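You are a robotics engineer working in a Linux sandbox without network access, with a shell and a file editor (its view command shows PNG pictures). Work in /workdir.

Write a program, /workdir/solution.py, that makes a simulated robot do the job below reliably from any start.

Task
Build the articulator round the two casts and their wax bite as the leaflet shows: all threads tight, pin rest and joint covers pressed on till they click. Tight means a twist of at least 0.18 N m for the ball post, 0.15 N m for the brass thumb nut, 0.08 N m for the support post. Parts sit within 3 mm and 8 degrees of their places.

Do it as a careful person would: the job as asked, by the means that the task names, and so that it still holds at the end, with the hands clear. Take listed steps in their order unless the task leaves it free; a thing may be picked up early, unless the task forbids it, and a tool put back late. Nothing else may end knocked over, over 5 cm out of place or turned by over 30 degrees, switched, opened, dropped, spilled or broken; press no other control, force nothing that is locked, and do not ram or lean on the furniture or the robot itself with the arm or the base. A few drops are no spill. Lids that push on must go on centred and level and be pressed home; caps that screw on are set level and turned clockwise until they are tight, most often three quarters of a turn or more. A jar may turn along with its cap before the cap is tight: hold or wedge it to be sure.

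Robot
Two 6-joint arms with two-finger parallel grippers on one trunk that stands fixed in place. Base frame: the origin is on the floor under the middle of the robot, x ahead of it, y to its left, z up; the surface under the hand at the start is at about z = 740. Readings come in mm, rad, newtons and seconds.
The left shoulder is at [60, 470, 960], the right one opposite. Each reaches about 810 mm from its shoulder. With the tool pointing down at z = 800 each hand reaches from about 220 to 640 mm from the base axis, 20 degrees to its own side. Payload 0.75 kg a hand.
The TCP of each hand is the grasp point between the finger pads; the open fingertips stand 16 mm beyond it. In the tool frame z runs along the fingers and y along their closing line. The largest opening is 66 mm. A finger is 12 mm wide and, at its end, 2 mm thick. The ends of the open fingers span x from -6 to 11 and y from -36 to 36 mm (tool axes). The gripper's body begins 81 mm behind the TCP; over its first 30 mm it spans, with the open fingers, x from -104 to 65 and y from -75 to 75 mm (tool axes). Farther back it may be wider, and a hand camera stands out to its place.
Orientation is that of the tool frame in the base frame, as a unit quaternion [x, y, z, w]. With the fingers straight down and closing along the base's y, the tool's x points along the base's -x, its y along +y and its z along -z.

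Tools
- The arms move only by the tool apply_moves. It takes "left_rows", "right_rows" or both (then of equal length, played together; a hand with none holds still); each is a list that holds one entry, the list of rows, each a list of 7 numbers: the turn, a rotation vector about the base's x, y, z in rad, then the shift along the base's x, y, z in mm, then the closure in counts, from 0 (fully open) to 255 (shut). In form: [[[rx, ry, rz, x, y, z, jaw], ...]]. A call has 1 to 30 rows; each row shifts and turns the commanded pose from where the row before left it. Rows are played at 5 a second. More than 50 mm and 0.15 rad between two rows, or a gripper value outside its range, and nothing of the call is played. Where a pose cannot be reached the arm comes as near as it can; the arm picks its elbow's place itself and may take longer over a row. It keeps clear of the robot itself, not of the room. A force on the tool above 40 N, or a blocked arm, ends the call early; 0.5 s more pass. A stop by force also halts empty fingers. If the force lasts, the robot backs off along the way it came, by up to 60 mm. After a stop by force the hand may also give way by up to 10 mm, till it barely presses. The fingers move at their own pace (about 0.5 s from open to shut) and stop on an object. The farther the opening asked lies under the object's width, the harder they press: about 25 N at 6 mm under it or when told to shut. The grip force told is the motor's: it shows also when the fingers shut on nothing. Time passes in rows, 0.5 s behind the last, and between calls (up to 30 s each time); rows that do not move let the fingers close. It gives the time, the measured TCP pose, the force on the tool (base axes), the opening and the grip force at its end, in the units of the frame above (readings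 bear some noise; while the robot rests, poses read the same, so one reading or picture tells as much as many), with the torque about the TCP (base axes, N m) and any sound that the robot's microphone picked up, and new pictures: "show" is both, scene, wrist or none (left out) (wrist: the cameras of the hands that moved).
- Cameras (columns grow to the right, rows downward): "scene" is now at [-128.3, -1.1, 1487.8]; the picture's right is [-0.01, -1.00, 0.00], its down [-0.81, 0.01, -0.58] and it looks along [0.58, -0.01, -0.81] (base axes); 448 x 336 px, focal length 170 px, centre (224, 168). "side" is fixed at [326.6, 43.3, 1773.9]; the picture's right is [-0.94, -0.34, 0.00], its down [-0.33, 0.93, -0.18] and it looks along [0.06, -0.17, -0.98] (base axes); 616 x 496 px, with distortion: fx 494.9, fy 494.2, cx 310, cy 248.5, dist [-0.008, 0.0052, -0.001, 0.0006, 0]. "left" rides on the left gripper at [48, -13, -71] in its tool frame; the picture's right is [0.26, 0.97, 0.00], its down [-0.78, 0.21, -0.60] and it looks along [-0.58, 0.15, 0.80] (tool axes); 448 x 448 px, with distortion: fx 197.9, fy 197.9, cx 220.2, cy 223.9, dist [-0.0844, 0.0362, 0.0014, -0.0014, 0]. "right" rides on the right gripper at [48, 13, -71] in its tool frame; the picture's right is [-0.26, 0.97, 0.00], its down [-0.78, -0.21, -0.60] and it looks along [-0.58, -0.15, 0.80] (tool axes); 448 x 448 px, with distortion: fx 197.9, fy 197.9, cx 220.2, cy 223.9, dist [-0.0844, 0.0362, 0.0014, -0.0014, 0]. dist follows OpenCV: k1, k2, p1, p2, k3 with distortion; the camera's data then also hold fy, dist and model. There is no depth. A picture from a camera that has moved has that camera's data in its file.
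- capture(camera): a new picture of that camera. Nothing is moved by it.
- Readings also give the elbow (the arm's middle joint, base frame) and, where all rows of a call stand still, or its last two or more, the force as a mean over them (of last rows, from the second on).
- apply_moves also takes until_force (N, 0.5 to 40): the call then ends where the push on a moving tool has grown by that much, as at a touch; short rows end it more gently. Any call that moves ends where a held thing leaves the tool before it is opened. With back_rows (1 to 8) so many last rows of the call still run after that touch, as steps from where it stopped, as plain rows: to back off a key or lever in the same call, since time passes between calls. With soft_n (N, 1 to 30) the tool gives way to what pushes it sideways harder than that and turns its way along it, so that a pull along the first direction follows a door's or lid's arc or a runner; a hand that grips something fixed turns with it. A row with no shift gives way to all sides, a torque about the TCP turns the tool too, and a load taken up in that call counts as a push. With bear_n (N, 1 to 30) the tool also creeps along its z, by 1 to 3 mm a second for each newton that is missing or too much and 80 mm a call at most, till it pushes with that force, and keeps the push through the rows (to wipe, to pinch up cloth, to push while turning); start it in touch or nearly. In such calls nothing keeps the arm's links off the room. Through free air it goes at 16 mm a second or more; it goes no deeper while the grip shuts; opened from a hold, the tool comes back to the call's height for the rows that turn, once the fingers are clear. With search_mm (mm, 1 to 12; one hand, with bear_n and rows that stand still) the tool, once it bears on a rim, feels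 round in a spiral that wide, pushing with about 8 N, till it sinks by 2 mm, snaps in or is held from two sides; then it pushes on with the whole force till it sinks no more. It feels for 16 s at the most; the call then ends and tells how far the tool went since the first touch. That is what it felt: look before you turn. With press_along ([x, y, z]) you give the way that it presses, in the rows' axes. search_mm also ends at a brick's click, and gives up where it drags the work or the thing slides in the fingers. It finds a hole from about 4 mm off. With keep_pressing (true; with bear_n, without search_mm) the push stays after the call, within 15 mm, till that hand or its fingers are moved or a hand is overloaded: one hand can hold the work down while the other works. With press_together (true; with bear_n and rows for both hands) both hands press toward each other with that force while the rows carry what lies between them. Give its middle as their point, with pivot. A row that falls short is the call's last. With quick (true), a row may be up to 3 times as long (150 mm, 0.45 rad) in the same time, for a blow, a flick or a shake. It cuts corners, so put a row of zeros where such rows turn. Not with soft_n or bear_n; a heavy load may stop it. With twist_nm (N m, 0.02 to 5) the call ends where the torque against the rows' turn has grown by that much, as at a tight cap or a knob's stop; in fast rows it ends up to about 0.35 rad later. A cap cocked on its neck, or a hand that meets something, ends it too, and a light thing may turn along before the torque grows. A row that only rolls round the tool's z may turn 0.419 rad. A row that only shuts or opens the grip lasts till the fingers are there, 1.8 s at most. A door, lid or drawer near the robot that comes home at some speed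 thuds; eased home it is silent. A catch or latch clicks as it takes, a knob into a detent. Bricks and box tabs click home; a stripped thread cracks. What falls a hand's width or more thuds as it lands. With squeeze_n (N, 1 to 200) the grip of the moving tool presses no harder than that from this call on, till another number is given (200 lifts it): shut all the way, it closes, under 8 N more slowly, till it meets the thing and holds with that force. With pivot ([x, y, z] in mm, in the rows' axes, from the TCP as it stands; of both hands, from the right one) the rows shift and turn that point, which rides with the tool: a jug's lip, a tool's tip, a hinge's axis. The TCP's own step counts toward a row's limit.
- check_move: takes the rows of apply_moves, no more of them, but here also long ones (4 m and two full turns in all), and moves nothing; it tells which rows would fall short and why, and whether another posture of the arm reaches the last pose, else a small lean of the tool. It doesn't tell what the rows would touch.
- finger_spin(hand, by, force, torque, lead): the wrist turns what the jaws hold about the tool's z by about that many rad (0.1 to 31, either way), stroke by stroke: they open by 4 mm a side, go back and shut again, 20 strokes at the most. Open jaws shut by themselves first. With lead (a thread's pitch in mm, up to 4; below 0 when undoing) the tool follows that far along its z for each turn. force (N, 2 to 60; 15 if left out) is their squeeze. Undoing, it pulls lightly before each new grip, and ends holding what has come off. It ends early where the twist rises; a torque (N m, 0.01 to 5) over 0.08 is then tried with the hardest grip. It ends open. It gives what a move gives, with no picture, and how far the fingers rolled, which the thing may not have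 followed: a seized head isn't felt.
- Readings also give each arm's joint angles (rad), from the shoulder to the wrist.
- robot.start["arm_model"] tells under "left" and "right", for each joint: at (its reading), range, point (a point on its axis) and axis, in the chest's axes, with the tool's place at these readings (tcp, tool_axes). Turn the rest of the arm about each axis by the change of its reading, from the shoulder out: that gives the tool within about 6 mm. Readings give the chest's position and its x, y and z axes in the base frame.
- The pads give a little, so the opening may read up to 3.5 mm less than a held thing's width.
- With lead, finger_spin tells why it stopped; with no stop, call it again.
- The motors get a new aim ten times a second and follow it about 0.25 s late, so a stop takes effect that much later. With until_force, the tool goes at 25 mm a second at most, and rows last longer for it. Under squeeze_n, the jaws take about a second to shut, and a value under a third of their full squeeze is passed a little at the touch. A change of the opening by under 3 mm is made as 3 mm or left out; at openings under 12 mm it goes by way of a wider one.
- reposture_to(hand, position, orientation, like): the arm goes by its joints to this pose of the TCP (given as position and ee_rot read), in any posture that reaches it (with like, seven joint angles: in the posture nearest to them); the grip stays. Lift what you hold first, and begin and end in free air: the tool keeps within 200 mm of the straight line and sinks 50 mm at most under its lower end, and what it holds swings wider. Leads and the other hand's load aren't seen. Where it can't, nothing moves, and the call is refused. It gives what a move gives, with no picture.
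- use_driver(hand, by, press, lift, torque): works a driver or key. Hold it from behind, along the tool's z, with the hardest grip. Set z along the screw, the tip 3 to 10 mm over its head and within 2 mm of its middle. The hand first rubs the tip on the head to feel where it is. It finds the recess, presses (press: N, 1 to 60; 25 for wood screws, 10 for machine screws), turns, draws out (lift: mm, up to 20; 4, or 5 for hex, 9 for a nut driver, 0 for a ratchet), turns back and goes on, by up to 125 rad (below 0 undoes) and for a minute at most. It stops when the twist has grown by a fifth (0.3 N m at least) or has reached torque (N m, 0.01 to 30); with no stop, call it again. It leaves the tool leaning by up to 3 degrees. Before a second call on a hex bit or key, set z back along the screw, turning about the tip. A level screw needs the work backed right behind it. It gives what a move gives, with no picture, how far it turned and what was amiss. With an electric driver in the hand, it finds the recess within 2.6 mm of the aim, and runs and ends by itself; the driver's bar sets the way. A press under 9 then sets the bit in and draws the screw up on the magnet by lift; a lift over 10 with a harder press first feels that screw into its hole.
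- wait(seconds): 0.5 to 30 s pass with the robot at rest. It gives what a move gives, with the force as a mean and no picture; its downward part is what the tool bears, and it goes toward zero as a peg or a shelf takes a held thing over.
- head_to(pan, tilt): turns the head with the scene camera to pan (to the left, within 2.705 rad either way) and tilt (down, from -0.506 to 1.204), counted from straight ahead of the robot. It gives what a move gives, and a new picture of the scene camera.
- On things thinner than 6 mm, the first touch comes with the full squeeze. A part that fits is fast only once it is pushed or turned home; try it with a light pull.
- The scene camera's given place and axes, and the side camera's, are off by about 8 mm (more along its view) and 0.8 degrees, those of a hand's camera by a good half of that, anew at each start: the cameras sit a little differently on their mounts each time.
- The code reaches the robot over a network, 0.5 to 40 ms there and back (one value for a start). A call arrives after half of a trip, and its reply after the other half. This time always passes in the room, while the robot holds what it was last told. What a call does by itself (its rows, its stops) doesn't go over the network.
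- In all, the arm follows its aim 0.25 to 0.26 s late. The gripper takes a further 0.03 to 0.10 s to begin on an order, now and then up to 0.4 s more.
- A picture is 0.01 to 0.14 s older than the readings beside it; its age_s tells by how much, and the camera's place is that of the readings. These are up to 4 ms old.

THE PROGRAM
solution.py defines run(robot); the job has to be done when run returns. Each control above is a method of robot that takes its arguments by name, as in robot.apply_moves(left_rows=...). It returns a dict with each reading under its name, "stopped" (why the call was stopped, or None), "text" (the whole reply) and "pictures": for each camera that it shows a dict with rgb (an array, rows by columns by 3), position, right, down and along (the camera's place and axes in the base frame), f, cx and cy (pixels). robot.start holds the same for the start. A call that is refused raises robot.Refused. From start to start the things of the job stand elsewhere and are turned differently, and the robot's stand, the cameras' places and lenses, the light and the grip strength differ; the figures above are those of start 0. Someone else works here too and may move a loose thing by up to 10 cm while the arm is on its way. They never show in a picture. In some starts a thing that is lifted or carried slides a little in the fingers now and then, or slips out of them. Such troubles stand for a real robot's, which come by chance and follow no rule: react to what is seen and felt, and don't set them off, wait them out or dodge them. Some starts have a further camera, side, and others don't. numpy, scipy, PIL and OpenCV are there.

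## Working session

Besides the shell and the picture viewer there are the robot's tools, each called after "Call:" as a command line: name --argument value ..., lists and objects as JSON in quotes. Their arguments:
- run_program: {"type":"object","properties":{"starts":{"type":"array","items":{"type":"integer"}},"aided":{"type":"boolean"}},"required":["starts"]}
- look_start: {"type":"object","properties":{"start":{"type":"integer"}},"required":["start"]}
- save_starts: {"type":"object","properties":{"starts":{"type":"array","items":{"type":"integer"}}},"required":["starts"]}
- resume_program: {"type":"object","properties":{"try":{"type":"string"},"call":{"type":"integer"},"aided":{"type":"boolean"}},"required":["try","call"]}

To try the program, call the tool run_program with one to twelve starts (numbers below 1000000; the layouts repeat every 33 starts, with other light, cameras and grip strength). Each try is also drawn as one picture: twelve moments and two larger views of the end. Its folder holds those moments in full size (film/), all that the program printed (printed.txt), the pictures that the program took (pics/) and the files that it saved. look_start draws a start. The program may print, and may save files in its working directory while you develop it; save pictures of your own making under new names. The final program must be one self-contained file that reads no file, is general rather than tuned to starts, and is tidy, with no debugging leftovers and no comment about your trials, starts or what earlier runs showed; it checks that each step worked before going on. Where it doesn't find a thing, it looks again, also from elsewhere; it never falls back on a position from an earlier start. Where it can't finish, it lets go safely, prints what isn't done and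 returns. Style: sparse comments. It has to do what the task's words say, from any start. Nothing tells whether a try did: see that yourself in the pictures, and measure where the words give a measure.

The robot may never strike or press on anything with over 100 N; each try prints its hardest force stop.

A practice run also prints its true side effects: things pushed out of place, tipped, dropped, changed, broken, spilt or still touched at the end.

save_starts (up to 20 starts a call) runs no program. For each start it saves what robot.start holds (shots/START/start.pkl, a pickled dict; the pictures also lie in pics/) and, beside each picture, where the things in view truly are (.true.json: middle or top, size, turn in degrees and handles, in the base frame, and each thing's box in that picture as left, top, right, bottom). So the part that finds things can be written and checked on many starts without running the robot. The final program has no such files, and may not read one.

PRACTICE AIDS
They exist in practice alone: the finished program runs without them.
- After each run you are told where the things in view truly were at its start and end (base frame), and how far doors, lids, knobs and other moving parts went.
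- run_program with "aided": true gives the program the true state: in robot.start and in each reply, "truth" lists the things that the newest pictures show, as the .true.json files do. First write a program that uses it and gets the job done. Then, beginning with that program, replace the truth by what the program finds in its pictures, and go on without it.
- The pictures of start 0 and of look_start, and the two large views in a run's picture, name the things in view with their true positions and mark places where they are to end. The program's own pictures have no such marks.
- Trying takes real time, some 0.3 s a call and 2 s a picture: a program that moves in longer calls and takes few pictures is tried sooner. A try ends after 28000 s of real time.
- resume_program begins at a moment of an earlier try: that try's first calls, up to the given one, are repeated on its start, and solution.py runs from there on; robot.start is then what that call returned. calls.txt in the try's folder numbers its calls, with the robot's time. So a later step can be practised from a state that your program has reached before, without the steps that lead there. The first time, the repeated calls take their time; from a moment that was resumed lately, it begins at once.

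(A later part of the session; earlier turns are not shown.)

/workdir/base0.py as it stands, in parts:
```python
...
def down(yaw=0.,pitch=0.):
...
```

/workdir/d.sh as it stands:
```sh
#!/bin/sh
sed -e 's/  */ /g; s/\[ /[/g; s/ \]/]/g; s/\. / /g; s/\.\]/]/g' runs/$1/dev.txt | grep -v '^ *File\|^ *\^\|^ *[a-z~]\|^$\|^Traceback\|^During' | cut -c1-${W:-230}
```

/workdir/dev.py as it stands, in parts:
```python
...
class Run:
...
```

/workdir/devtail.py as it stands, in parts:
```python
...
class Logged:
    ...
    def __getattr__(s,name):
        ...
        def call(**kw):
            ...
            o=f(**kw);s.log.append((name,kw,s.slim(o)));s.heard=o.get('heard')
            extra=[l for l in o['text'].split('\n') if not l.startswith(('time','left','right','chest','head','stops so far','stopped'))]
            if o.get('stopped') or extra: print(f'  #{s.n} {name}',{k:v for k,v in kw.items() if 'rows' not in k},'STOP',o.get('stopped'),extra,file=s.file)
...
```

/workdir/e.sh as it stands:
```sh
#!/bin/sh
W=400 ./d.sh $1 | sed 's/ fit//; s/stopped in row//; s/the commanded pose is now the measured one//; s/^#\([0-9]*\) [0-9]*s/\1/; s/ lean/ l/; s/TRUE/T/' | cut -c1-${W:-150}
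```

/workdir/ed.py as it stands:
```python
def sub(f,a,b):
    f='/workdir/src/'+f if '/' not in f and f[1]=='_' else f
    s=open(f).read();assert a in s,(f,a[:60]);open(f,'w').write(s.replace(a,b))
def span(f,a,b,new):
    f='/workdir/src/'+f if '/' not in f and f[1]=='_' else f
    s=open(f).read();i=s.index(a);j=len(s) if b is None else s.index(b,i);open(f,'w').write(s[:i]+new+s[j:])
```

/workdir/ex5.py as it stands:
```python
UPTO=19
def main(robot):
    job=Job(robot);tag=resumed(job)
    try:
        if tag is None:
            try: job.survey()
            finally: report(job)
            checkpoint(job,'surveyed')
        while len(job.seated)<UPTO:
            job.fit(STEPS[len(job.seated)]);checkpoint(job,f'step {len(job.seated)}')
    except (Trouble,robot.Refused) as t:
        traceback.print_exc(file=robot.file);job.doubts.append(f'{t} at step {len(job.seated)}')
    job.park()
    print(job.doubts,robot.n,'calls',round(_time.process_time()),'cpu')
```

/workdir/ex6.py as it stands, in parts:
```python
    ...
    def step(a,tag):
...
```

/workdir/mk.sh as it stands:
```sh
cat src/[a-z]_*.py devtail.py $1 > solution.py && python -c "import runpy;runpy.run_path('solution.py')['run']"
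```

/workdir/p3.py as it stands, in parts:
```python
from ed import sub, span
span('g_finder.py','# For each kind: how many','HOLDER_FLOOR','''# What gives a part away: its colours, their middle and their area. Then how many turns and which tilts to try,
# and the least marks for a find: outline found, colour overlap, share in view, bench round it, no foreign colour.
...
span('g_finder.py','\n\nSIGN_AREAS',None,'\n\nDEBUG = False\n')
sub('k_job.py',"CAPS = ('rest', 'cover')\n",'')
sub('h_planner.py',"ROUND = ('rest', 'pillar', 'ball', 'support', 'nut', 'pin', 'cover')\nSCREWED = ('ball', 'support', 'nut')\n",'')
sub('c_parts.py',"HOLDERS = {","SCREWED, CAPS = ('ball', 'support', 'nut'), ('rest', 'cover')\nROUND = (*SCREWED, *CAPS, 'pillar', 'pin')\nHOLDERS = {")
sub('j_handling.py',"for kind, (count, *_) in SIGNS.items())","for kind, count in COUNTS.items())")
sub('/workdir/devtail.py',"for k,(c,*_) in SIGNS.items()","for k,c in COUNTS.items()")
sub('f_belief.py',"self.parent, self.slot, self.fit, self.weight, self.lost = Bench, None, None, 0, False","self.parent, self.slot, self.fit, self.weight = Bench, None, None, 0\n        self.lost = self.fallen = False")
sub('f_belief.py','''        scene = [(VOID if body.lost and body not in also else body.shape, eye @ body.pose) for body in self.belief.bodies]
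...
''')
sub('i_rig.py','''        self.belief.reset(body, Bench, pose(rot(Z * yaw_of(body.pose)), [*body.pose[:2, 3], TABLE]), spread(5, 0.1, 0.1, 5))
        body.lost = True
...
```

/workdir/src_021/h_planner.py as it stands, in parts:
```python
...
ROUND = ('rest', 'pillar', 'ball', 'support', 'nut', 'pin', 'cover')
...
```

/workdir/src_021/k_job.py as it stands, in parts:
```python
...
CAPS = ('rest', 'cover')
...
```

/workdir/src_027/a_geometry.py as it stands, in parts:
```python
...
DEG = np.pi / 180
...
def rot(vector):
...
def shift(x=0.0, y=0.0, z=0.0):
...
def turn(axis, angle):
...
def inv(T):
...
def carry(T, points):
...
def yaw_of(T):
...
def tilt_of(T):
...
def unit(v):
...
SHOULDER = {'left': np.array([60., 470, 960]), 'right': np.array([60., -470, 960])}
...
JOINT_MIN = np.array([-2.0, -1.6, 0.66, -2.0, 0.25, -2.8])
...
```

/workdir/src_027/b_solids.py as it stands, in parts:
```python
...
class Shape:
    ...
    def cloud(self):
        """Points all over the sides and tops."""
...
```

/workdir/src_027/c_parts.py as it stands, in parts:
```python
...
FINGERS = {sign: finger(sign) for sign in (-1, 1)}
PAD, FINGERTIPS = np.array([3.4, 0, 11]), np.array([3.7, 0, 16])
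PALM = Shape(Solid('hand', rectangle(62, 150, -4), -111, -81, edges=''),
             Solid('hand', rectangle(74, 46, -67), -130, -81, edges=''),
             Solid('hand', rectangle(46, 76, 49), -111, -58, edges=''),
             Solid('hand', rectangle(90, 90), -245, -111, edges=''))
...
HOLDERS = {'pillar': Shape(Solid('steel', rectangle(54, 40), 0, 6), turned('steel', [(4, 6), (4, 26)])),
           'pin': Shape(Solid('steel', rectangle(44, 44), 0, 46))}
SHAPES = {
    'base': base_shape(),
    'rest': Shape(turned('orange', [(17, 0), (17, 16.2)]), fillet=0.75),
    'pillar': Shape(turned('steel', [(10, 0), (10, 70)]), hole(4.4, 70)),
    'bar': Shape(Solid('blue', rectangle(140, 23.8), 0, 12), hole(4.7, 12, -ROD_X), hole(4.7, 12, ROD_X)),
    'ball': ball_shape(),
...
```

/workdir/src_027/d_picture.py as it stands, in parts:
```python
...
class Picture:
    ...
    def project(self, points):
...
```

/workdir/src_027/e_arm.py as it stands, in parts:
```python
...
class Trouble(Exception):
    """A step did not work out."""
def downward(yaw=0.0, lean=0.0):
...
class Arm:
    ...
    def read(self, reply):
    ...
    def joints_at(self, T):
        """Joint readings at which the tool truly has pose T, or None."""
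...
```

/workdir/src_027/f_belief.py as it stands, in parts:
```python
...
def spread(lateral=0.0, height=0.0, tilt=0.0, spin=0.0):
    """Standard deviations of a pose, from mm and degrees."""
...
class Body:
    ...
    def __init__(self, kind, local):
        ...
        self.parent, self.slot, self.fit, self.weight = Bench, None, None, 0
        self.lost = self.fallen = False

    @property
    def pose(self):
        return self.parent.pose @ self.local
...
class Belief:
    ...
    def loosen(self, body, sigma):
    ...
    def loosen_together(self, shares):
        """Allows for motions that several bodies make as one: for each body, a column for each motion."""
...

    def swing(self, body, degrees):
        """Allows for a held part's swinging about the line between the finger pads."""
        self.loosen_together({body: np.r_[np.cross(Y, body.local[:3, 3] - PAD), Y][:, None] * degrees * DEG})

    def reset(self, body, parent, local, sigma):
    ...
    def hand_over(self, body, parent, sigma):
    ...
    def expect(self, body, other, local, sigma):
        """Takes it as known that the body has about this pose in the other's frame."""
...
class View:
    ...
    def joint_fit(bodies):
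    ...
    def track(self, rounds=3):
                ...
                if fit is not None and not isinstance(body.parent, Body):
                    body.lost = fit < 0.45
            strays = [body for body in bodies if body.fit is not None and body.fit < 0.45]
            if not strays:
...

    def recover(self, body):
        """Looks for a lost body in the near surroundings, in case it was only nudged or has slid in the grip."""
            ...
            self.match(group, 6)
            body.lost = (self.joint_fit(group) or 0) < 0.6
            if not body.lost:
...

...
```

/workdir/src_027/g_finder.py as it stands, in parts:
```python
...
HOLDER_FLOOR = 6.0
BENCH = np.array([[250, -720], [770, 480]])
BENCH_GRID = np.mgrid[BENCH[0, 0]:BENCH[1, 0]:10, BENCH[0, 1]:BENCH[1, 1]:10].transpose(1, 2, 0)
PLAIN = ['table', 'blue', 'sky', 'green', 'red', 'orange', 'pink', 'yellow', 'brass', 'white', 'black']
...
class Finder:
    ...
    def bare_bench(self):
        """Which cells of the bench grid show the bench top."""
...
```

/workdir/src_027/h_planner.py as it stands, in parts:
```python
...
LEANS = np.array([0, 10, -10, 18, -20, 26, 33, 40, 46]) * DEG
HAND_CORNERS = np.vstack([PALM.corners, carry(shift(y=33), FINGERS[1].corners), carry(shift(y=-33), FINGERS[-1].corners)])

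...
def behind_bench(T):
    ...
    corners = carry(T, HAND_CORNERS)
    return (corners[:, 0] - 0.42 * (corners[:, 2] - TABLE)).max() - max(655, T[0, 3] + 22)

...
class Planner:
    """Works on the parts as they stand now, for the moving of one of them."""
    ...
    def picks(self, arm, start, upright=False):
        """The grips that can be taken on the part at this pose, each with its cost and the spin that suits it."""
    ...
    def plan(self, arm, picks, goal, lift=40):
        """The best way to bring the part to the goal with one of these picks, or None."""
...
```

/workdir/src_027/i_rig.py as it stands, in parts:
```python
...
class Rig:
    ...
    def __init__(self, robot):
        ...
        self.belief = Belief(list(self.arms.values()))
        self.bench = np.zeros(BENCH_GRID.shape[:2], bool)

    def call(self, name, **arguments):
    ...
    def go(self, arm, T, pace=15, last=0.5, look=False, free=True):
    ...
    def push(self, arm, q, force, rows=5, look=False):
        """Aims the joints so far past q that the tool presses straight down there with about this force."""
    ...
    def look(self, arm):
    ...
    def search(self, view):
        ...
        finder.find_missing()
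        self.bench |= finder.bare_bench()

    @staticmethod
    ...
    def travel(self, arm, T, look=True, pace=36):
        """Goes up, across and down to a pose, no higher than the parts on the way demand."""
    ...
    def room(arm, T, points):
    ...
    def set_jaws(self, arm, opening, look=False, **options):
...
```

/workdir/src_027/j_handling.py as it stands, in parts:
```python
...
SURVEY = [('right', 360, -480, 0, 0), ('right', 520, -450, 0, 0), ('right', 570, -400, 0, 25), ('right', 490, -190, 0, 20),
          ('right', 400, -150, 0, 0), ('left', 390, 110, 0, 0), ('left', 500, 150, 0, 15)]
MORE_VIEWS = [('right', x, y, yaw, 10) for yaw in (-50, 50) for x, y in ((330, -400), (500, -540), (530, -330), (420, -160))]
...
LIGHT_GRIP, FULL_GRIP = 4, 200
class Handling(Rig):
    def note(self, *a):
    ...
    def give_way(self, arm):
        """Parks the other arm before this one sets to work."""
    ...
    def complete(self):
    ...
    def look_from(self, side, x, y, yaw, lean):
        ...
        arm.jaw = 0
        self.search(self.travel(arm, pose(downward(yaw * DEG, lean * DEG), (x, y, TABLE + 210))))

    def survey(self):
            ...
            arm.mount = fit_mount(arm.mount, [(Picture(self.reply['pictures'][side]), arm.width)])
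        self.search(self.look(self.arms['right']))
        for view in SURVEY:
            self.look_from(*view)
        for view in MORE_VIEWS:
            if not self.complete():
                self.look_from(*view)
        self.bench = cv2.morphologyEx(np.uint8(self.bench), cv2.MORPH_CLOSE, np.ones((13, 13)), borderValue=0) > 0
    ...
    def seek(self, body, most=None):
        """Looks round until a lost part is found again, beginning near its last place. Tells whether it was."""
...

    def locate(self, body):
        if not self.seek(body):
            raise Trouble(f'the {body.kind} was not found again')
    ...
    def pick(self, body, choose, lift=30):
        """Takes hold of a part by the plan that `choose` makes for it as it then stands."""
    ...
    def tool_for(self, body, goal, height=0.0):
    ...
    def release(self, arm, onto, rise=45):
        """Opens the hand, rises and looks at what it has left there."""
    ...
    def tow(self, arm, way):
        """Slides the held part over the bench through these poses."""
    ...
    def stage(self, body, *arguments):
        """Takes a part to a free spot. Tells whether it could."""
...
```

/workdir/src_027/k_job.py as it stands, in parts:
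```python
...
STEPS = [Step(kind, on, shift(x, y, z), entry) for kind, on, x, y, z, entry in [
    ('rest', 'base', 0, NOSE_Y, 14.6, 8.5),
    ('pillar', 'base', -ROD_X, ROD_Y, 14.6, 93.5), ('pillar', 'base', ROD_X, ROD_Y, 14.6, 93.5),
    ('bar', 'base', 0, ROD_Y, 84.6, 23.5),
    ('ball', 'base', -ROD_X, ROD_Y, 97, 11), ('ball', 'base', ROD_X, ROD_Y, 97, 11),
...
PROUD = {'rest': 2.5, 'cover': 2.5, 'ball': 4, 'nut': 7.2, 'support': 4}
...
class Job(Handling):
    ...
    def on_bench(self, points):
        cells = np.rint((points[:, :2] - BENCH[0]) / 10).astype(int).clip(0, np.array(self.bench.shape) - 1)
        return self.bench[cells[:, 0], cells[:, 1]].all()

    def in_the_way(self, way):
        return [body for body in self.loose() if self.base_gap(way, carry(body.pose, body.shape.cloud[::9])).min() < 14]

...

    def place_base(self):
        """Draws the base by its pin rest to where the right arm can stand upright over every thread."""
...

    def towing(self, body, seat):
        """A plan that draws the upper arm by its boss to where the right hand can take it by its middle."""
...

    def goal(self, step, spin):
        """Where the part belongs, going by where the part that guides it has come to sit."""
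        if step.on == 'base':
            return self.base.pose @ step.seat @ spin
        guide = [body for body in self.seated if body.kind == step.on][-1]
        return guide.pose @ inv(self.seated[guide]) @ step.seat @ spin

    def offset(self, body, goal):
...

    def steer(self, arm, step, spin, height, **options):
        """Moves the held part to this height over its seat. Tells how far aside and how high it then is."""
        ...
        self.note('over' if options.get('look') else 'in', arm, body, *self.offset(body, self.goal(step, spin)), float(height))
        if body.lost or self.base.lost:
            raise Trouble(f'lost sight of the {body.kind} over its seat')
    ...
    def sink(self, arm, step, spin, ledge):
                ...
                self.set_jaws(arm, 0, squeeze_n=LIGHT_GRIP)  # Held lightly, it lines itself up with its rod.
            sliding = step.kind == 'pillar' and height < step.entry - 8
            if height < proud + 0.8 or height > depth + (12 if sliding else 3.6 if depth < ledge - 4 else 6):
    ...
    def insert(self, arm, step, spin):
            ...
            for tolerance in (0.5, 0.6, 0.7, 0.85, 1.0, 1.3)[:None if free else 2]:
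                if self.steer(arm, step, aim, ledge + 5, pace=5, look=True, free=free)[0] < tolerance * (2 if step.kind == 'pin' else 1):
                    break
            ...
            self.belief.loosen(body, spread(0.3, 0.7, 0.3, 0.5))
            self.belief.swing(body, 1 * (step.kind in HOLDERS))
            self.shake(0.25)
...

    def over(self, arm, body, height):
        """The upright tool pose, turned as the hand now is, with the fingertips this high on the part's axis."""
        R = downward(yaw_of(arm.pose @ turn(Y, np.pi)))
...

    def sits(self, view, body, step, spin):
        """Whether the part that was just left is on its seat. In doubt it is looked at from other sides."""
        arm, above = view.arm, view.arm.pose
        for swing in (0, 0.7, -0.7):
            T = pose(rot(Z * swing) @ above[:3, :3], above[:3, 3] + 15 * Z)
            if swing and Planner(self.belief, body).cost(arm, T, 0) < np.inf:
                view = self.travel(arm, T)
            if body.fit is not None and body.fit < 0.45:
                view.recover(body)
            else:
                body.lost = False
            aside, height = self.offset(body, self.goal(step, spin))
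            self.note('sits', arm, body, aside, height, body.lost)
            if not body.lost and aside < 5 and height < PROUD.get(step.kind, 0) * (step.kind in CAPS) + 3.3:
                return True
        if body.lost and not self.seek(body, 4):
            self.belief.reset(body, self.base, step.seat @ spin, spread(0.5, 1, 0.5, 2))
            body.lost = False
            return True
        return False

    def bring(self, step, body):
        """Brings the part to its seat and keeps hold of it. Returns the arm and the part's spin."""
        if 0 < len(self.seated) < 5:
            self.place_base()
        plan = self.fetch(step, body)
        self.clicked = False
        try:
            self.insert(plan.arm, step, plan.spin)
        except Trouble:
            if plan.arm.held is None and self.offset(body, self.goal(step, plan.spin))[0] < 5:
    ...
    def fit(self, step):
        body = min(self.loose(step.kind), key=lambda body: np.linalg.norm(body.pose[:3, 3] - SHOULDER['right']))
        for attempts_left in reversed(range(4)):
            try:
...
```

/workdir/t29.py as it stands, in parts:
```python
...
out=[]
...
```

```bash
cd /workdir && cat > p1.py <<'EOF'
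from ed import sub, span
# steel parts mirror the bench
sub('f_belief.py',"""        self.lost = self.fallen = False

""","""        self.lost = self.fallen = False
        self.least_fit = 0.3 if kind in ('pillar', 'support', 'pin') else 0.45  # Steel mirrors the bench.

""")
sub('f_belief.py',"body.lost = fit < 0.45","body.lost = fit < body.least_fit")
sub('f_belief.py',"body.fit is not None and body.fit < 0.45]","body.fit is not None and body.fit < body.least_fit]")
sub('f_belief.py',"(self.joint_fit(group) or 0) < 0.6","(self.joint_fit(group) or 0) < min(body.least_fit + 0.22, 0.6)")
# bench mask
sub('i_rig.py',"        self.bench = np.zeros(BENCH_GRID.shape[:2], bool)\n","        self.bench = None\n")
sub('i_rig.py',"        self.bench |= finder.bare_bench()\n","        return finder\n")
sub('j_handling.py',"        self.search(self.travel(arm, pose(downward(yaw * DEG","        return self.search(self.travel(arm, pose(downward(yaw * DEG")
span('j_handling.py',"        self.search(self.look(self.arms['right']))\n","        if not self.complete():\n            raise","""        seen = [self.search(self.look(self.arms['right'])).bare_bench()]
        seen += [self.look_from(*view).bare_bench() for view in SURVEY]
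        seen += [self.look_from(*view).bare_bench() for view in MORE_VIEWS if not self.complete()]
        self.bench = cv2.morphologyEx(np.uint8(np.any(seen, 0)), cv2.MORPH_CLOSE, np.ones((13, 13)), borderValue=0) > 0
        self.bench &= BENCH_GRID[..., 0] < LEAFLET_X
""")
sub('h_planner.py',"max(655, T[0, 3] + 22)","max(LEAFLET_X, T[0, 3] + 22)")
sub('g_finder.py',"BENCH = np.array([[250, -720], [770, 480]])\n","BENCH, LEAFLET_X = np.array([[250, -720], [770, 480]]), 655\n")
sub('k_job.py',"        return self.bench[cells[:, 0], cells[:, 1]].all()","        return cv2.dilate(np.uint8(self.bench), np.ones((5, 5)))[cells[:, 0], cells[:, 1]].all()")
sub('j_handling.py','''    def locate(self, body):
''','''    def look_over(self, place):
        """Looks again round a place, in case a part has been moved there."""
        for view in sorted(SURVEY, key=lambda view: np.linalg.norm(place - view[1:3]))[:3]:
            self.look_from(*view)
        for body in self.belief.bodies:
            if np.linalg.norm(body.pose[:2, 3] - place) < 300:
                self.seek(body, 3)

    def locate(self, body):
''')
span('k_job.py',"    def place_base(self):","    def towing(self",'''    def clear_way(self, way):
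        """Takes away the parts that the base would push, or wall in at the end of its way."""
        def blocking():
            return self.in_the_way(way) or self.walled_in(frame, way[-1])

        grid = np.pad(BENCH_GRID.reshape(-1, 2), ((0, 0), (0, 1)))
        keep_clear = grid[self.base_gap(way, grid) < 14, :2]
        frame = [carry(way[-1] @ step.seat, SHAPES[step.kind].cloud) for step in STEPS[:6]]
        frame.append(carry(way[-1], self.base.shape.cloud))
        for _ in range(10):
            if not blocking():
                self.look_over(way[len(way) // 2][:2, 3])
            if not (parts := blocking()):
                break
            if not self.stage(parts[0], way[-1] @ seat_of(parts[0]), keep_clear, frame):
                self.make_room(parts[0], keep_clear, frame)

    def place_base(self):
        """Draws the base by its pin rest to where the right arm can stand upright over every thread."""
        def choose():
            planner = Planner(self.belief, rest)
            return planner.plan(right, planner.picks(right, rest.pose), way[-1] @ rest.local)

        base, rest, right = self.base, next(iter(self.seated)), self.arms['right']
        for _ in range(5):
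            if (np.array(reaches(base.pose)) < (THREAD_REACH, NOSE_REACH)).all():
                return
            way = self.base_way()
            self.note('base goal', None, None, way[-1][:2, 3], yaw_of(way[-1]) / DEG, [b.kind for b in self.in_the_way(way)])
            self.clear_way(way)
            if self.pick(rest, choose, lift=0) is None:
                break
            if self.in_the_way(way, 5) or np.linalg.norm((base.pose - way[0])[:3, 3]) > 15:
                self.release(right, base)
                self.belief.expect(rest, base, self.seated[rest], spread(0.6, 0.2, 0.2, 90))
                continue
            self.belief.hand_over(rest, base, spread())
            self.belief.hand_over(base, right, spread())
            right.held = base
            self.tow(right, [base.pose] + way[1:])
            self.locate(base)
        raise Trouble('the base is out of reach')

''')
sub('k_job.py',"""    def in_the_way(self, way):
        return [body for body in self.loose() if self.base_gap(way, carry(body.pose, body.shape.cloud[::9])).min() < 14]""",
"""    def in_the_way(self, way, margin=14):
        return [body for body in self.loose() if self.base_gap(way, carry(body.pose, body.shape.cloud[::9])).min() < margin]""")
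# the pin
sub('h_planner.py',"HAND_CORNERS =","HAND_CLOUD = np.vstack([PALM.cloud, carry(shift(y=8), FINGERS[1].cloud), carry(shift(y=-8), FINGERS[-1].cloud)])[::5]\nHAND_CORNERS =")
sub('k_job.py',"""        return guide.pose @ inv(self.seated[guide]) @ step.seat @ spin
""","""        T = guide.pose @ inv(self.seated[guide]) @ step.seat @ spin
        return pose(rot(Z * yaw_of(T)), carry(T, Z * step.entry) - Z * step.entry) if step.kind == 'pin' else T
""")
sub('k_job.py',"""        guide = [body for body in self.seated if body.kind == step.on][-1]
""","""        guide = self.guide(step)
""")
sub('k_job.py','''    def goal(self, step, spin):
''','''    def guide(self, step):
        return [body for body in self.seated if body.kind == step.on][-1]

    def goal(self, step, spin):
''')
sub('k_job.py','''    def over(self, arm, body, height):
''','''    def watch(self, worker, goal, height):
        """Brings the idle hand's camera beside a hole at that height over a goal, clear of the other hand's way down."""
        arm = next(arm for arm in self.arms.values() if arm is not worker)
        hand = [carry(self.tool_for(worker.held, goal, lift), HAND_CLOUD) for lift in range(0, height + 40, 15)]
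        points, mouth = np.vstack([Planner(self.belief, None).points, *hand]), carry(goal, Z * height)
        outward = unit((mouth - SHOULDER[arm.side]) * (1, 1, 0))
        arm.jaw = 0
        for distance, lean in product(range(60, 260, 10), (30, 20, 10)):
            T = pose(downward(np.arctan2(outward[1], outward[0]), lean * DEG), mouth - distance * outward)
            if (q := arm.joints_at(T)) is not None and (q > JOINT_MIN + 0.1).all() and self.room(arm, T, points) > 22:
                self.travel(arm, T, look=False)
                return [arm]
        return []

    def feed(self, arm, step, spin):
        """Lets the pin in by short steps, watched from two sides, for the upper arm tips under a light push."""
        body, guide = arm.held, self.guide(step)
        self.travel(arm, self.tool_for(body, self.goal(step, spin), step.entry + 26))
        watchers = self.watch(arm, self.goal(step, spin), step.entry)
        for _ in range(6):
            self.belief.swing(body, 2)
            self.belief.swing(body, 1, np.cross(Y, body.local[:3, 2]))
            aim = step.entry + 19
            while aim > step.entry - 24:
                self.belief.loosen(guide, spread(0.3, 0.2, 0.6, 0.3) * (aim < step.entry + 4))
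                aside, height = self.steer(arm, step, spin, aim, [*watchers, arm], pace=2, free=aim > step.entry)
                self.note('guide', None, guide)
                if tilt_of(guide.pose) > 1.7 * DEG or aim < step.entry + 2 and (aside > 4 or height > aim + 6):
                    break
                aim -= 0.4 if aside > 1.5 and 3 < aim - step.entry < 8 else 3
            else:
                self.set_jaws(arm, 0, squeeze_n=LIGHT_GRIP)
                if self.sink(arm, step, spin, aim + 7) < 3:
                    return
                self.set_jaws(arm, 0, squeeze_n=FULL_GRIP)
            self.steer(arm, step, spin, step.entry + 24, pace=3, last=2, free=False)
            self.belief.loosen(guide, spread(0.5, 1, 2, 0.5))
        raise Trouble('the pin would not go in')

    def over(self, arm, body, height):
''')
sub('f_belief.py','''    def swing(self, body, degrees):
        """Allows for a held part's swinging about the line between the finger pads."""
        self.loosen_together({body: np.r_[np.cross(Y, body.local[:3, 3] - PAD), Y][:, None] * degrees * DEG})''',
'''    def swing(self, body, degrees, axis=Y):
        """Allows for a held part's swinging about the finger pads."""
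        self.loosen_together({body: np.r_[np.cross(axis, body.local[:3, 3] - PAD), axis][:, None] * degrees * DEG})''')
span('k_job.py',"    def steer(self","        if body.lost or self.base.lost:",'''    def steer(self, arm, step, spin, height, lookers=(), **options):
        """Moves the held part to this height over its seat. Tells how far aside and how high it then is."""
        body = arm.held
        self.go(arm, self.tool_for(body, self.goal(step, spin), height), **options)
        for looker in lookers:
            self.look(looker)
        self.note('over' if options.get('look') or lookers else 'in', arm, body, *self.offset(body, self.goal(step, spin)), float(height))
''')
sub('k_job.py',"            self.insert(plan.arm, step, plan.spin)\n","            (self.feed if step.kind == 'pin' else self.insert)(plan.arm, step, plan.spin)\n")
sub('k_job.py',"[0] < tolerance * (2 if step.kind == 'pin' else 1):","[0] < tolerance:")
sub('k_job.py',"self.belief.swing(body, 1 * (step.kind in HOLDERS))","self.belief.swing(body, 1 * (step.kind == 'pillar'))")
sub('k_job.py',"body.fit is not None and body.fit < 0.45:","body.fit is not None and body.fit < body.least_fit:")
sub('k_job.py',"""        if body.lost and not self.seek(body, 4):
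            self.belief.reset(body, self.base, step.seat @ spin, spread(0.5, 1, 0.5, 2))
            body.lost = False
""","""        body.fallen = body.lost and body.kind in ROUND
        if body.lost and not self.seek(body, 6):
            self.belief.reset(body, self.base, step.seat @ spin, spread(0.5, 1, 0.5, 2))
            body.lost = body.fallen = False
            self.doubts.append(f'the {body.kind} was not seen on its seat')
""")
sub('k_job.py',"reversed(range(4))","reversed(range(5))")
EOF
python p1.py && sh mk.sh ex5.py && cat dev.py | head -70
```

```text
import glob,pickle,json,time,sys,os
from vu import crop,sheet
for _f in sorted(glob.glob('/workdir/src/[a-z]_*.py')): exec(compile(open(_f).read(),_f,'exec'))
np.set_printoptions(precision=2,suppress=True,linewidth=200)
KIND={'articulator base':'base','pillar':'pillar','cross bar':'bar','green mounting plate':'green','plaster block':'plaster','lower cast':'lower','wax bite':'wax','upper cast':'upper','red mounting plate':'red','upper arm':'arm','guide pin':'pin','ball post':'ball','pin rest':'rest'}
def truth_pose(x):
    k=KIND[x['name']];s=SHAPES[k];R=rot(Z*x['yaw']*DEG);m=(s.low+s.high)/2;m[2]=0
    return k,pose(R,np.r_[x['centre'][:2],x['foot_top_z'][0]]-R@m)
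def truths(s):
    t={}
    for c in ('side','scene','left','right'):
        f=f'/workdir/shots/{s%33}/pics/000_{c}.true.json'
        if os.path.exists(f):
            for x in json.load(open(f))['things']:
                if x['name'] in KIND: t[(x['name'],tuple(x['centre']))]=x
    return [truth_pose(x) for x in t.values()]
def replies(d):
    log=pickle.load(open(d+'/log.pkl','rb'));nums=sorted({int(os.path.basename(f)[:3]) for f in glob.glob(d+'/pics/*.png')})
    k=0
    for n,kw,o in log:
        if o['pictures']:
            for h,p in o['pictures'].items(): p['rgb']=cv2.imread(f'{d}/pics/{nums[k]:03d}_{h}.png')[:,:,::-1]
            k+=1
    return log
def overlay(pic,E,s=2,box=(0,0,448,448),g=.8):
    a=crop(pic.rgb.astype(np.uint8),*box,s,g,0)
    for i in range(len(E.owner)):
        p=(E.pixel[i]-box[:2]+.5)*s;ok=E.found[i] and abs(E.offset[i])<1
        col=((0,255,0) if E.known[i] else (255,255,0)) if ok else ((0,0,255) if E.found[i] else (255,0,255))
        cv2.circle(a,tuple((p*16).astype(int)),16 if s>=2 else 8,col,-1,cv2.LINE_AA,4)
    return a[::-1,::-1].copy()
def show(view,**kw):
    E=view.edges([b for b in view.belief.bodies]);E.measure(2.);return overlay(view.picture,E,**kw)
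S7=[0,4,5,7,9,11,14,16,20,23,27,30]

exec(open('/workdir/devtail.py').read().split('class Logged')[0].split('def truth_pose')[0])
_t=open('/workdir/devtail.py').read();exec(_t[_t.index('def freeze'):_t.index('def checkpoint')])
def load_all(f):
    out=[]
    with open(f,'rb') as h:
        while h.peek(1): out.append(pickle.load(h))
    return out[0] if isinstance(out[0],list) else out
class Run:
    def __init__(s,run):
        s.d=d=sorted(glob.glob(f'/workdir/runs/{run}*'))[0] if not os.path.isdir(f'/workdir/runs/{run}') else f'/workdir/runs/{run}'
        s.L=load_all(d+'/looks.pkl');s.log=pickle.load(open(d+'/log.pkl','rb'))
        fs=sorted(glob.glob(d+'/pics/*.png'));s.first=min(l[0] for l in s.L);n0=s.L[-1][0]
        pics=[(i,h) for i,(n,kw,o) in enumerate(s.log) if i for h in sorted(o['pictures'])]
        s.file=dict(zip(pics,fs[-len(pics):]));s.off=s.L[-1][0]-max(i for i,h in pics)
        if s.L[0][0]==0: s.off=0;s.file[0,'right']=d+'/pics/000_right.png'
    def view(s,n,track=False):
        n_,side,st,pd=[l for l in s.L if l[0]==n][-1]
        class R: start=s.log[0][2]
        R.start={**R.start};j=Job(R);st=dict(st);st['P']=st['P'].astype(float);thaw(j,st)
        rgb=cv2.imread(s.file[n-s.off,side])[:,:,::-1]
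        pic=Picture(dict(rgb=rgb,f=pd['focal'][0],fy=pd['focal'][1],cx=pd['centre'][0],cy=pd['centre'][1],dist=pd['dist']))
        v=View(j.belief,j.arms[side],pic);v.job=j
        if track:v.track()
        return v
    def truth(s,n,kind):
        return [x for x in s.log[n-s.off][2].get('truth',[]) if KIND.get(x['name'],x['name'])==kind]
np.set_printoptions(precision=2,suppress=True,linewidth=200)
def commands(r,side='right'):
    T=None;out={}
    for i,(n,kw,o) in enumerate(r.log):
        if n=='reposture_to' and kw['hand']==side: T=pose(Rotation.from_quat(kw['orientation']).as_matrix(),kw['position'])
        elif n=='apply_moves' and side+'_rows' in kw and T is not None:
            for row in kw[side+'_rows'][0]: T=moved(T,np.r_[row[3:6],row[:3]])
        if o.get('stopped') or n=='finger_spin': T=None
        for l in r.L:
```

```bash
cd /workdir && cat > p2.py <<'EOF'
from ed import sub, span
span('k_job.py',"    def sits(self","    def bring(self",'''    def sits(self, view, body, step, spin):
        """Whether the part that was just left is on its seat. In doubt it is looked at from other sides."""
        def on_seat():
            aside, height = self.offset(body, self.goal(step, spin))
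            self.note('sits', arm, body, aside, height, body.lost)
            return not body.lost and aside < 5 and height < PROUD.get(step.kind, 0) * (step.kind in CAPS) + 3.3

        arm, above = view.arm, view.arm.pose
        for swing in (0, 0.7, -0.7):
            T = pose(rot(Z * swing) @ above[:3, :3], above[:3, 3] + 15 * Z)
            if swing and Planner(self.belief, body).cost(arm, T, 0) < np.inf:
                self.give_way(arm)
                view = self.travel(arm, T)
            if body.fit is not None and body.fit < body.least_fit:
                view.recover(body)
            else:
                body.lost = False
            if on_seat():
                return True
        body.fallen = body.lost and body.kind in ROUND
        if not self.seek(body, 6):
            self.belief.reset(body, self.base, step.seat @ spin, spread(0.5, 1, 0.5, 2))
            body.lost = body.fallen = False
            self.doubts.append(f'the {body.kind} was not seen on its seat')
            return True
        return on_seat()

''')
EOF
python p2.py && sh mk.sh ex5.py && cat > t32.py <<'EOF'
from dev import *
import re
for d in sorted(glob.glob('runs/027*')):
    txt=open(d+'/dev.txt').read();a=re.search(r'#(\d+) \d+s over pin',txt)
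    if not a: continue
    r=Run(d[5:]);v=r.view(int(a[1]),True);j=v.job;L=j.arms['left'];step=STEPS[16]
    spin=turn(Z,yaw_of(inv(j.base.pose)@L.held.pose));g=j.goal(step,spin)
    def tr(arm,T,look):
        m=carry(g,Z*109);c=(T@arm.mount)[:3,3]-m;cl=(L.pose@L.mount)[:3,3]-m
        print(d[5:],'dist',np.linalg.norm(T[:3,3]-m).round(),'lean',round(tilt_of(T)/DEG),'q',arm.joints_at(T),'cam',c.round(),'angle',np.round(np.arccos(unit(c[:2])@unit(cl[:2]))/DEG),v.picture.project(carry(inv(T@arm.mount),[m,m+140*Z])).round().ravel())
    j.travel=tr;t=time.time();print(j.watch(L,g,109)!=[],round(time.time()-t,1))
EOF
python t32.py
```

```text
027_start13 dist 160.0 lean 20 q [ 0.93 -0.14  2.44 -0.05  0.5  -0.03] cam [-158. -180.   50.] angle 97.0 [255. 300. 288. 493.]
True 0.3
027_start15 dist 140.0 lean 20 q [ 0.94 -0.07  2.35  0.04  0.48  0.01] cam [-131. -164.   52.] angle 106.0 [255. 292. 296. 525.]
True 0.1
027_start17 dist 140.0 lean 20 q [ 0.9  -0.05  2.34  0.03  0.49  0.01] cam [-147. -161.   54.] angle 97.0 [250. 292. 287. 507.]
True 0.0
027_start18 dist 130.0 lean 20 q [ 0.91 -0.08  2.37 -0.07  0.51  0.05] cam [-132. -137.   50.] angle 107.0 [250. 287. 297. 562.]
True 0.0
027_start3 dist 130.0 lean 20 q [ 0.86 -0.1   2.4   0.05  0.49 -0.01] cam [-136. -144.   47.] angle 102.0 [252. 293. 300. 567.]
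True 0.0
027_start5 dist 140.0 lean 20 q [ 0.98 -0.12  2.42 -0.05  0.46  0.04] cam [-132. -163.   49.] angle 103.0 [252. 294. 293. 531.]
True 0.1
027_start6 dist 130.0 lean 20 q [ 0.97 -0.08  2.37  0.06  0.49  0.01] cam [-121. -156.   47.] angle 106.0 [249. 294. 296. 572.]
True 0.1
027_start7 dist 160.0 lean 20 q [ 0.98 -0.13  2.43  0.04  0.47 -0.02] cam [-142. -182.   51.] angle 106.0 [250. 297. 284. 497.]
True 0.1
027_start9 dist 140.0 lean 20 q [ 0.95 -0.11  2.4   0.09  0.5  -0.07] cam [-128. -171.   51.] angle 114.0 [251. 293. 290. 519.]
True 0.1
```

Call:
resume_program --try "027_start3" --call 765 --aided true

```text
start 3: the program ran to its end; ended at 2209 s after 237 calls; force stops 0; side effects: none; picture: runs/028_start3/film.png
truly, at the start (base frame, mm): articulator base middle [493.0, -157.0, 794.0], turned -83.0 degrees; pillar middle [528.0, 185.0, 781.0], turned -90.0 degrees; pillar middle [476.0, 185.0, 781.0], turned -90.0 degrees; cross bar middle [392.0, 41.0, 746.0], turned -127.0 degrees; green mounting plate middle [372.0, -412.0, 747.0], turned -88.0 degrees; plaster block middle [557.0, -294.0, 751.0], turned -60.0 degrees; lower cast middle [469.0, -402.0, 752.0], turned -99.0 degrees; wax bite middle [362.0, -324.0, 745.0], turned -102.0 degrees; upper cast middle [443.0, -302.0, 754.0], turned -91.0 degrees; plaster block middle [506.0, -526.0, 751.0], turned -112.0 degrees; red mounting plate middle [552.0, -400.0, 756.0], turned -115.0 degrees; upper arm middle [579.0, 35.0, 751.0], turned -76.0 degrees; guide pin middle [579.0, 186.0, 812.0], turned -90.0 degrees; ball post middle [334.0, -59.0, 758.0], turned -92.0 degrees; ball post middle [359.0, -145.0, 758.0], turned -127.0 degrees; pin rest middle [354.0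, -254.0, 748.0], turned -101.0 degrees
truly, at the end (base frame, mm): articulator base middle [405.0, -139.0, 794.0], turned -108.0 degrees; pillar middle [452.0, -212.0, 790.0], turned -135.0 degrees; pillar middle [486.0, -108.0, 790.0], turned 175.0 degrees; cross bar middle [468.0, -159.0, 831.0], turned -108.0 degrees; green mounting plate middle [407.0, -140.0, 762.0], turned -110.0 degrees; plaster block middle [407.0, -139.0, 844.0], turned -112.0 degrees; lower cast middle [407.0, -139.0, 794.0], turned -113.0 degrees; wax bite middle [403.0, -138.0, 807.0], turned -113.0 degrees; upper cast middle [407.0, -139.0, 823.0], turned -113.0 degrees; plaster block middle [407.0, -139.0, 776.0], turned -112.0 degrees; red mounting plate middle [407.0, -139.0, 866.0], turned -113.0 degrees; upper arm middle [409.0, -139.0, 871.0], turned -109.0 degrees; guide pin middle [349.0, -119.0, 837.0], turned -157.0 degrees; ball post middle [451.0, -212.0, 855.0], turned -76.0 degrees; ball post middle [486.0, -108.0, 855.0], turned -120.0 degrees; pin rest middle [348.0, -120.0, 763.0], turned -162.0 degrees
[] 1002 calls 57 cpu
```

```bash
cd /workdir; W=150 ./e.sh 028_start3 | sed -n '5,/CHECKPOINT/p' | sed 's/ l w14.[0-9] l[0-9]*//' | grep -v '^[0-9]* guide' | head -90
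```

```text
774 shut pin 0.6 W[585.6 185.5 746.5] y-73.9 t1.1 T[579 186 746.5] y-90 t2 F[-7 6 0]
775 lifted pin 0.86 W[581.5 182.7 801.8] y-74.1 t1.3 T[578 184 801.5] y-91 t2 F[-2 0 -6]
 #782 capture {'camera': 'right'} STOP None ['taken']
 #783 capture {'camera': 'left'} STOP None ['taken']
783 over pin 0.91 B[1.3 -58.5 157.8] y-29.6 t1.9 T[0.2 -60.9 156.5] y-48 t2 F[2 -3 3] 5.05 126.8 128.0
 #785 capture {'camera': 'right'} STOP None ['taken']
 #786 capture {'camera': 'left'} STOP None ['taken']
786 over pin 0.91 B[-0.8 -63.4 157.1] y-30.9 t0.2 T[-0.8 -64.4 156.5] y-49 t0 F[3 -6 4] 0.51 126.07 125.0
 #788 capture {'camera': 'right'} STOP None ['taken']
 #789 capture {'camera': 'left'} STOP None ['taken']
789 over pin 0.86 B[-1.6 -64 149] y-31.3 t0.3 T[-0.8 -64.4 147.5] y-49 t0 F[0 -1 2] 0.99 117.93 122.0
 #791 capture {'camera': 'right'} STOP None ['taken']
 #792 capture {'camera': 'left'} STOP None ['taken']
792 over pin 0.79 B[-3.2 -63.4 145.7] y-31.0 t0.5 T[-2 -63.8 144.5] y-48 t0 F[7 -15 2] 1.95 114.59 119.0
 #794 capture {'camera': 'right'} STOP None ['taken']
 #795 capture {'camera': 'left'} STOP None ['taken']
795 over pin 0.8 B[-2.8 -63 145.4] y-31.0 t0.2 T[-2 -63.8 144.5] y-48 t0 F[7 -15 3] 1.49 114.3 116.0
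 #797 capture {'camera': 'right'} STOP None ['taken']
 #798 capture {'camera': 'left'} STOP None ['taken']
798 over pin 0.81 B[-2 -64.7 144.2] y-30.5 t0.2 T[-1.4 -65.7 143.5] y-48 t0 F[5 -10 0] 1.73 113.02 113.0
 #800 capture {'camera': 'right'} STOP None ['taken']
 #801 capture {'camera': 'left'} STOP None ['taken']
801 over pin 0.82 B[-1.1 -63.2 144.6] y-31.2 t0.2 T[-0.8 -64.4 143.5] y-48 t0 F[4 -10 1] 0.43 112.92 112.6
 #803 capture {'camera': 'right'} STOP None ['taken']
 #804 capture {'camera': 'left'} STOP None ['taken']
804 over pin 0.76 B[-1.9 -62.2 142.4] y-30.5 t0.1 T[-1.1 -63.5 141.5] y-48 t0 F[7 -15 3] 0.85 110.56 109.6
 #806 capture {'camera': 'right'} STOP None ['taken']
 #807 capture {'camera': 'left'} STOP None ['taken']
807 over pin 0.83 B[-0.8 -61.6 141.2] y-31.1 t0.4 T[-0.1 -63.2 140.5] y-48 t1 F[2 -4 -1] 1.57 109.37 106.6
 #809 capture {'camera': 'right'} STOP None ['taken']
 #810 capture {'camera': 'left'} STOP None ['taken']
810 over pin 0.79 B[-1.2 -61.8 138.5] y-31.2 t0.3 T[-0.1 -63.2 137.5] y-48 t0 F[7 -14 2] 1.25 106.62 103.6
 #812 capture {'camera': 'right'} STOP None ['taken']
 #813 capture {'camera': 'left'} STOP None ['taken']
813 over pin 0.94 B[-2.4 -62.8 132.1] y-31.2 t0.1 T[-1.1 -63.5 131.5] y-48 t0 F[6 -14 3] 0.87 100.24 100.6
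 #815 capture {'camera': 'right'} STOP None ['taken']
 #816 capture {'camera': 'left'} STOP None ['taken']
816 over pin 0.92 B[-1.9 -61.9 132.4] y-31.1 t0.2 T[-1.4 -62.5 131.5] y-48 t0 F[6 -11 2] 0.96 100.6 97.6
 #818 capture {'camera': 'right'} STOP None ['taken']
 #819 capture {'camera': 'left'} STOP None ['taken']
819 over pin 0.83 B[-0.2 -61.3 130] y-31.2 t0.4 T[0.5 -61.9 129.5] y-48 t1 F[0 -2 3] 1.32 98.27 94.6
 #821 capture {'camera': 'right'} STOP None ['taken']
 #822 capture {'camera': 'left'} STOP None ['taken']
822 over pin 0.94 B[-0.3 -62.7 121.7] y-30.7 t0.1 T[0.8 -62.8 120.5] y-48 t0 F[-5 11 -3] 0.31 90.0 91.6
 #824 capture {'camera': 'right'} STOP None ['taken']
 #825 capture {'camera': 'left'} STOP None ['taken']
825 over pin 0.94 B[-0.9 -62.9 118.8] y-30.7 t0.3 T[0.8 -62.8 117.5] y-48 t0 F[-4 9 -2] 0.76 87.12 88.6
 #827 capture {'camera': 'right'} STOP None ['taken']
 #828 capture {'camera': 'left'} STOP None ['taken']
828 over pin 0.9 B[0.2 -62.4 115.3] y-30.3 t0.1 T[0.8 -62.8 114.5] y-47 t0 F[7 -14 1] 0.5 83.58 85.6
830 in pin 0.9 B[-2.8 -65.8 113.3] y-30.1 t1.0 T[0.2 -64.1 112.5] y-47 t1 l w15.4 l37 F[1 -1 -4] 4.11 81.66 86.1
831 in pin 0.9 B[-1.6 -64.1 112.7] y-30.2 t0.6 T[0.8 -62.8 111.5] y-47 t1 l w15.4 l38 F[8 -15 2] 2.03 81.01 82.6
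832 in pin 0.9 B[-0.6 -62.6 109.9] y-30.2 t0.1 T[0.8 -62.8 108.5] y-47 t1 l w15.4 l38 F[7 -13 2] 0.37 78.18 76.6
833 in pin 0.9 B[-1 -61.7 104.8] y-30.3 t0.1 T[0.5 -61.9 103.5] y-47 t0 l w15.4 l38 F[5 -12 0] 1.12 73.12 68.6
835 in pin 0.9 B[-1.9 -62.2 165.2] y-30.3 t0.1 T[-0.5 -62.2 164.5] y-47 t0 F[-6 12 -6] 1.72 133.54 133.0
 #837 capture {'camera': 'right'} STOP None ['taken']
 #838 capture {'camera': 'left'} STOP None ['taken']
838 over pin 0.91 B[-2.2 -63.1 156.8] y-30.1 t0.6 T[-0.1 -63.2 156.5] y-48 t0 F[2 -5 3] 1.68 125.17 128.0
 #840 capture {'camera': 'right'} STOP None ['taken']
 #841 capture {'camera': 'left'} STOP None ['taken']
841 over pin 0.91 B[-0.9 -61.2 157.2] y-30.3 t0.2 T[0.5 -61.9 156.5] y-48 t0 F[7 -16 4] 1.44 125.5 125.0
 #843 capture {'camera': 'right'} STOP None ['taken']
 #844 capture {'camera': 'left'} STOP None ['taken']
844 over pin 0.9 B[-1.9 -62.2 154] y-30.5 t0.2 T[-0.1 -63.2 153.5] y-48 t0 F[9 -16 4] 1.31 122.31 122.0
 #846 capture {'camera': 'right'} STOP None ['taken']
 #847 capture {'camera': 'left'} STOP None ['taken']
847 over pin 0.85 B[-1.4 -61.8 150] y-30.5 t0.2 T[-0.1 -63.2 149.5] y-48 t0 F[8 -16 3] 1.17 118.34 119.0
 #849 capture {'camera': 'right'} STOP None ['taken']
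 #850 capture {'camera': 'left'} STOP None ['taken']
850 over pin 0.85 B[0.1 -61.5 149.2] y-30.5 t0.4 T[1.8 -62.5 148.5] y-48 t1 F[2 -4 4] 1.39 117.45 116.0
 #852 capture {'camera': 'right'} STOP None ['taken']
 #853 capture {'camera': 'left'} STOP None ['taken']
853 over pin 0.81 B[-0.3 -63.1 143.7] y-30.3 t0.2 T[1.1 -63.8 143.5] y-48 t0 F[-4 7 -2] 0.6 111.96 113.0
 #855 capture {'camera': 'right'} STOP None ['taken']
 #856 capture {'camera': 'left'} STOP None ['taken']
856 over pin 0.81 B[-1.1 -63.8 139.4] y-30.3 t0.3 T[0.2 -64.1 138.5] y-48 t0 F[6 -11 -0] 1.15 107.64 110.0
 #858 capture {'camera': 'right'} STOP None ['taken']
 #859 capture {'camera': 'left'} STOP None ['taken']
859 over pin 0.8 B[-1.1 -63.4 139.6] y-30.3 t0.2 T[0.2 -64.1 138.5] y-48 t0 F[5 -11 1] 0.83 107.8 107.0
 #861 capture {'camera': 'right'} STOP None ['taken']
 #862 capture {'camera': 'left'} STOP None ['taken']
862 over pin 0.85 B[-0.6 -62.9 137.4] y-30.6 t0.0 T[0.8 -62.8 136.5] y-48 t0 F[7 -16 3] 0.22 105.7 104.0
 #864 capture {'camera': 'right'} STOP None ['taken']
 #865 capture {'camera': 'left'} STOP None ['taken']
865 over pin 0.86 B[-0.5 -62.9 136.5] y-30.6 t0.2 T[1.1 -63.8 135.5] y-48 t0 F[8 -15 2] 0.37 104.76 101.0
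 #867 capture {'camera': 'right'} STOP None ['taken']
 #868 capture {'camera': 'left'} STOP None ['taken']
868 over pin 0.93 B[-0.7 -63.3 130.5] y-30.6 t0.1 T[1.1 -63.8 129.5] y-48 t0 F[2 -5 4] 0.6 98.82 98.0
 #870 capture {'camera': 'right'} STOP None ['taken']
 #871 capture {'camera': 'left'} STOP None ['taken']
```

```bash
cd /workdir && sed -i "s/'stops so far','stopped'))/'stops so far','stopped','taken'))/" devtail.py; W=150 ./e.sh 028_start3 | sed -n '5,/CHECKPOINT/p' | grep ' in pin\|sits\|SEAT\|TROU' | awk '{print $1,$2,$(NF-2),$(NF-1),$NF}' | tr '\n' ';'; echo; W=150 ./e.sh 028_start3 | grep guide | grep -o ' t[0-9.]*' | tr -d '\n'; python t29.py 028_start3:782,803,827
```

```text
830 in 4.11 81.66 86.1;831 in 2.03 81.01 82.6;832 in 0.37 78.18 76.6;833 in 1.12 73.12 68.6;835 in 1.72 133.54 133.0;882 in 1.42 87.83 86.5;883 in 0.86 83.79 83.0;884 in 1.02 79.54 77.0;885 in 1.16 71.27 69.0;886 in 1.43 64.1 61.0;887 in 1.76 53.53 53.0;888 in 1.76 49.06 45.0;891 in 1.71 135.58 133.0;941 in 0.28 87.39 86.1;942 in 0.55 82.73 82.6;943 in 0.72 74.11 76.6;944 in 0.74 67.51 68.6;945 in 1.17 63.46 60.6;946 in 1.34 55.09 52.6;947 in 1.05 47.75 44.6;948 in 0.91 39.73 36.6;949 in 0.43 31.72 28.6;950 in 0.3 21.59 20.6;951 in 0.84 14.47 12.6;952 in 0.45 6.45 4.6;953 in 0.8 1.26 -3.4;955 sits 0.63 -1.05 False;955 SEATED -5] 0.63 -1.05;
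 t0.3 t0 t0.3 t0 t0.3 t0 t0.3 t0 t0.3 t0 t0.3 t0 t0.2 t0 t0.4 t0 t0.3 t0 t0.3 t0 t0.3 t0 t0.4 t0 t0.4 t0 t0.4 t0 t0.4 t0 t0.4 t0 t0.5 t0 t0.5 t0 t0.5 t0 t0.5 t0 t0.5 t0 t0.5 t0 t0.5 t0 t0.4 t0 t0.5 t0 t0.5 t0 t0.6 t0 t0.5 t0 t0.6 t0 t0.6 t0 t0.6 t0 t0.8 t0 t0.8 t0 t0.8 t0 t0.8 t0 t0.8 t0 t0.8 t0 t0.6 t0 t0.7 t0 t0.6 t0 t0.7 t0 t0.6 t0 t0.8 t0 t0.8 t0 t0.8 t0 t0.8 t0 t0.7 t0
```

View /workdir/v/a.png

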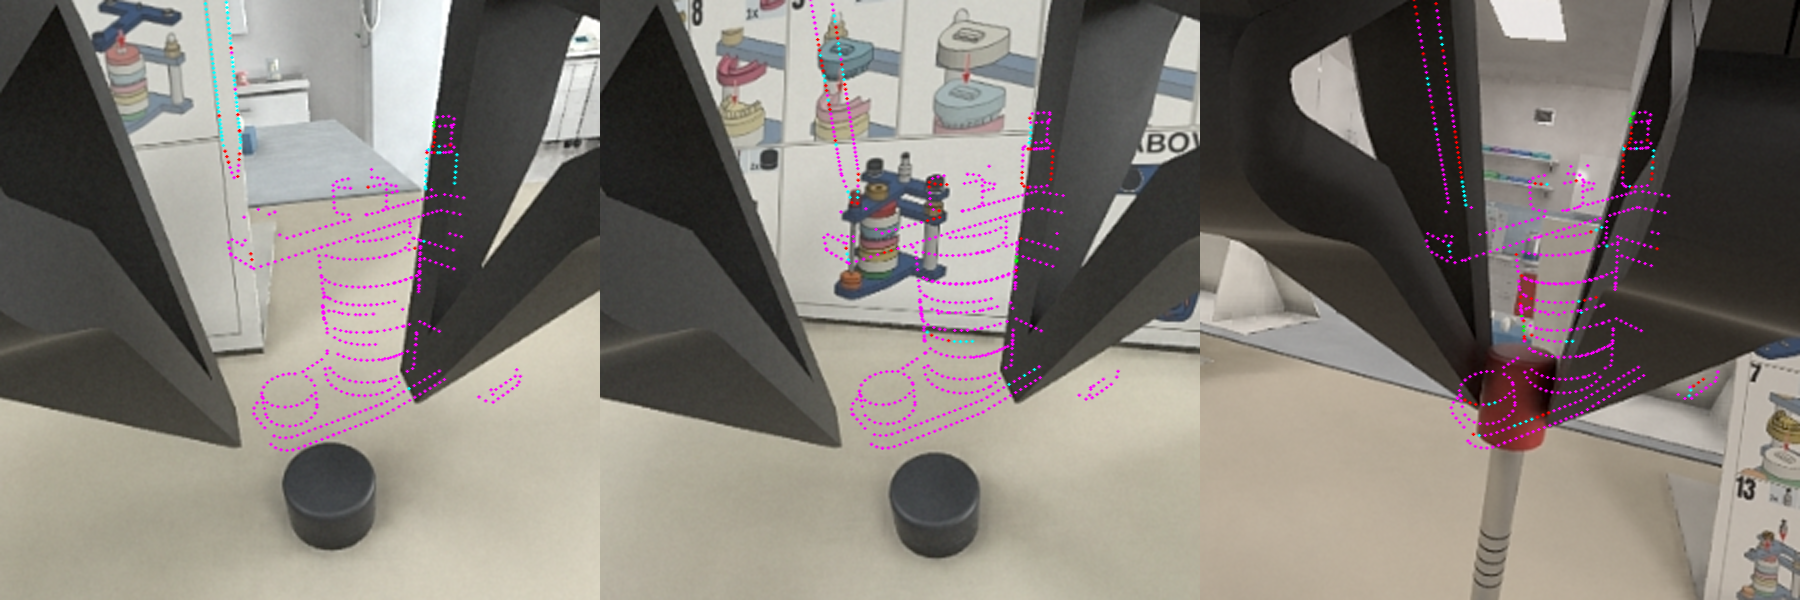

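```bash
cd /workdir && cat > p3.py <<'EOF'
from ed import sub, span
sub('/workdir/dev.py',"fs=sorted(glob.glob(d+'/pics/*.png'));s.first","fs=sorted(glob.glob(d+'/pics/*.png'),key=lambda f:(int(os.path.basename(f).split('_')[0]),f));s.first")
sub('k_job.py',"self.sink(arm, step, spin, aim + 7) < 3","self.sink(arm, step, spin, height) < 4")
sub('k_job.py',"sliding = step.kind == 'pillar' and height","sliding = step.kind in ('pillar', 'pin') and height")
EOF
python p3.py; python t29.py 028_start3:782,803,827
```

```text
(no output)
```

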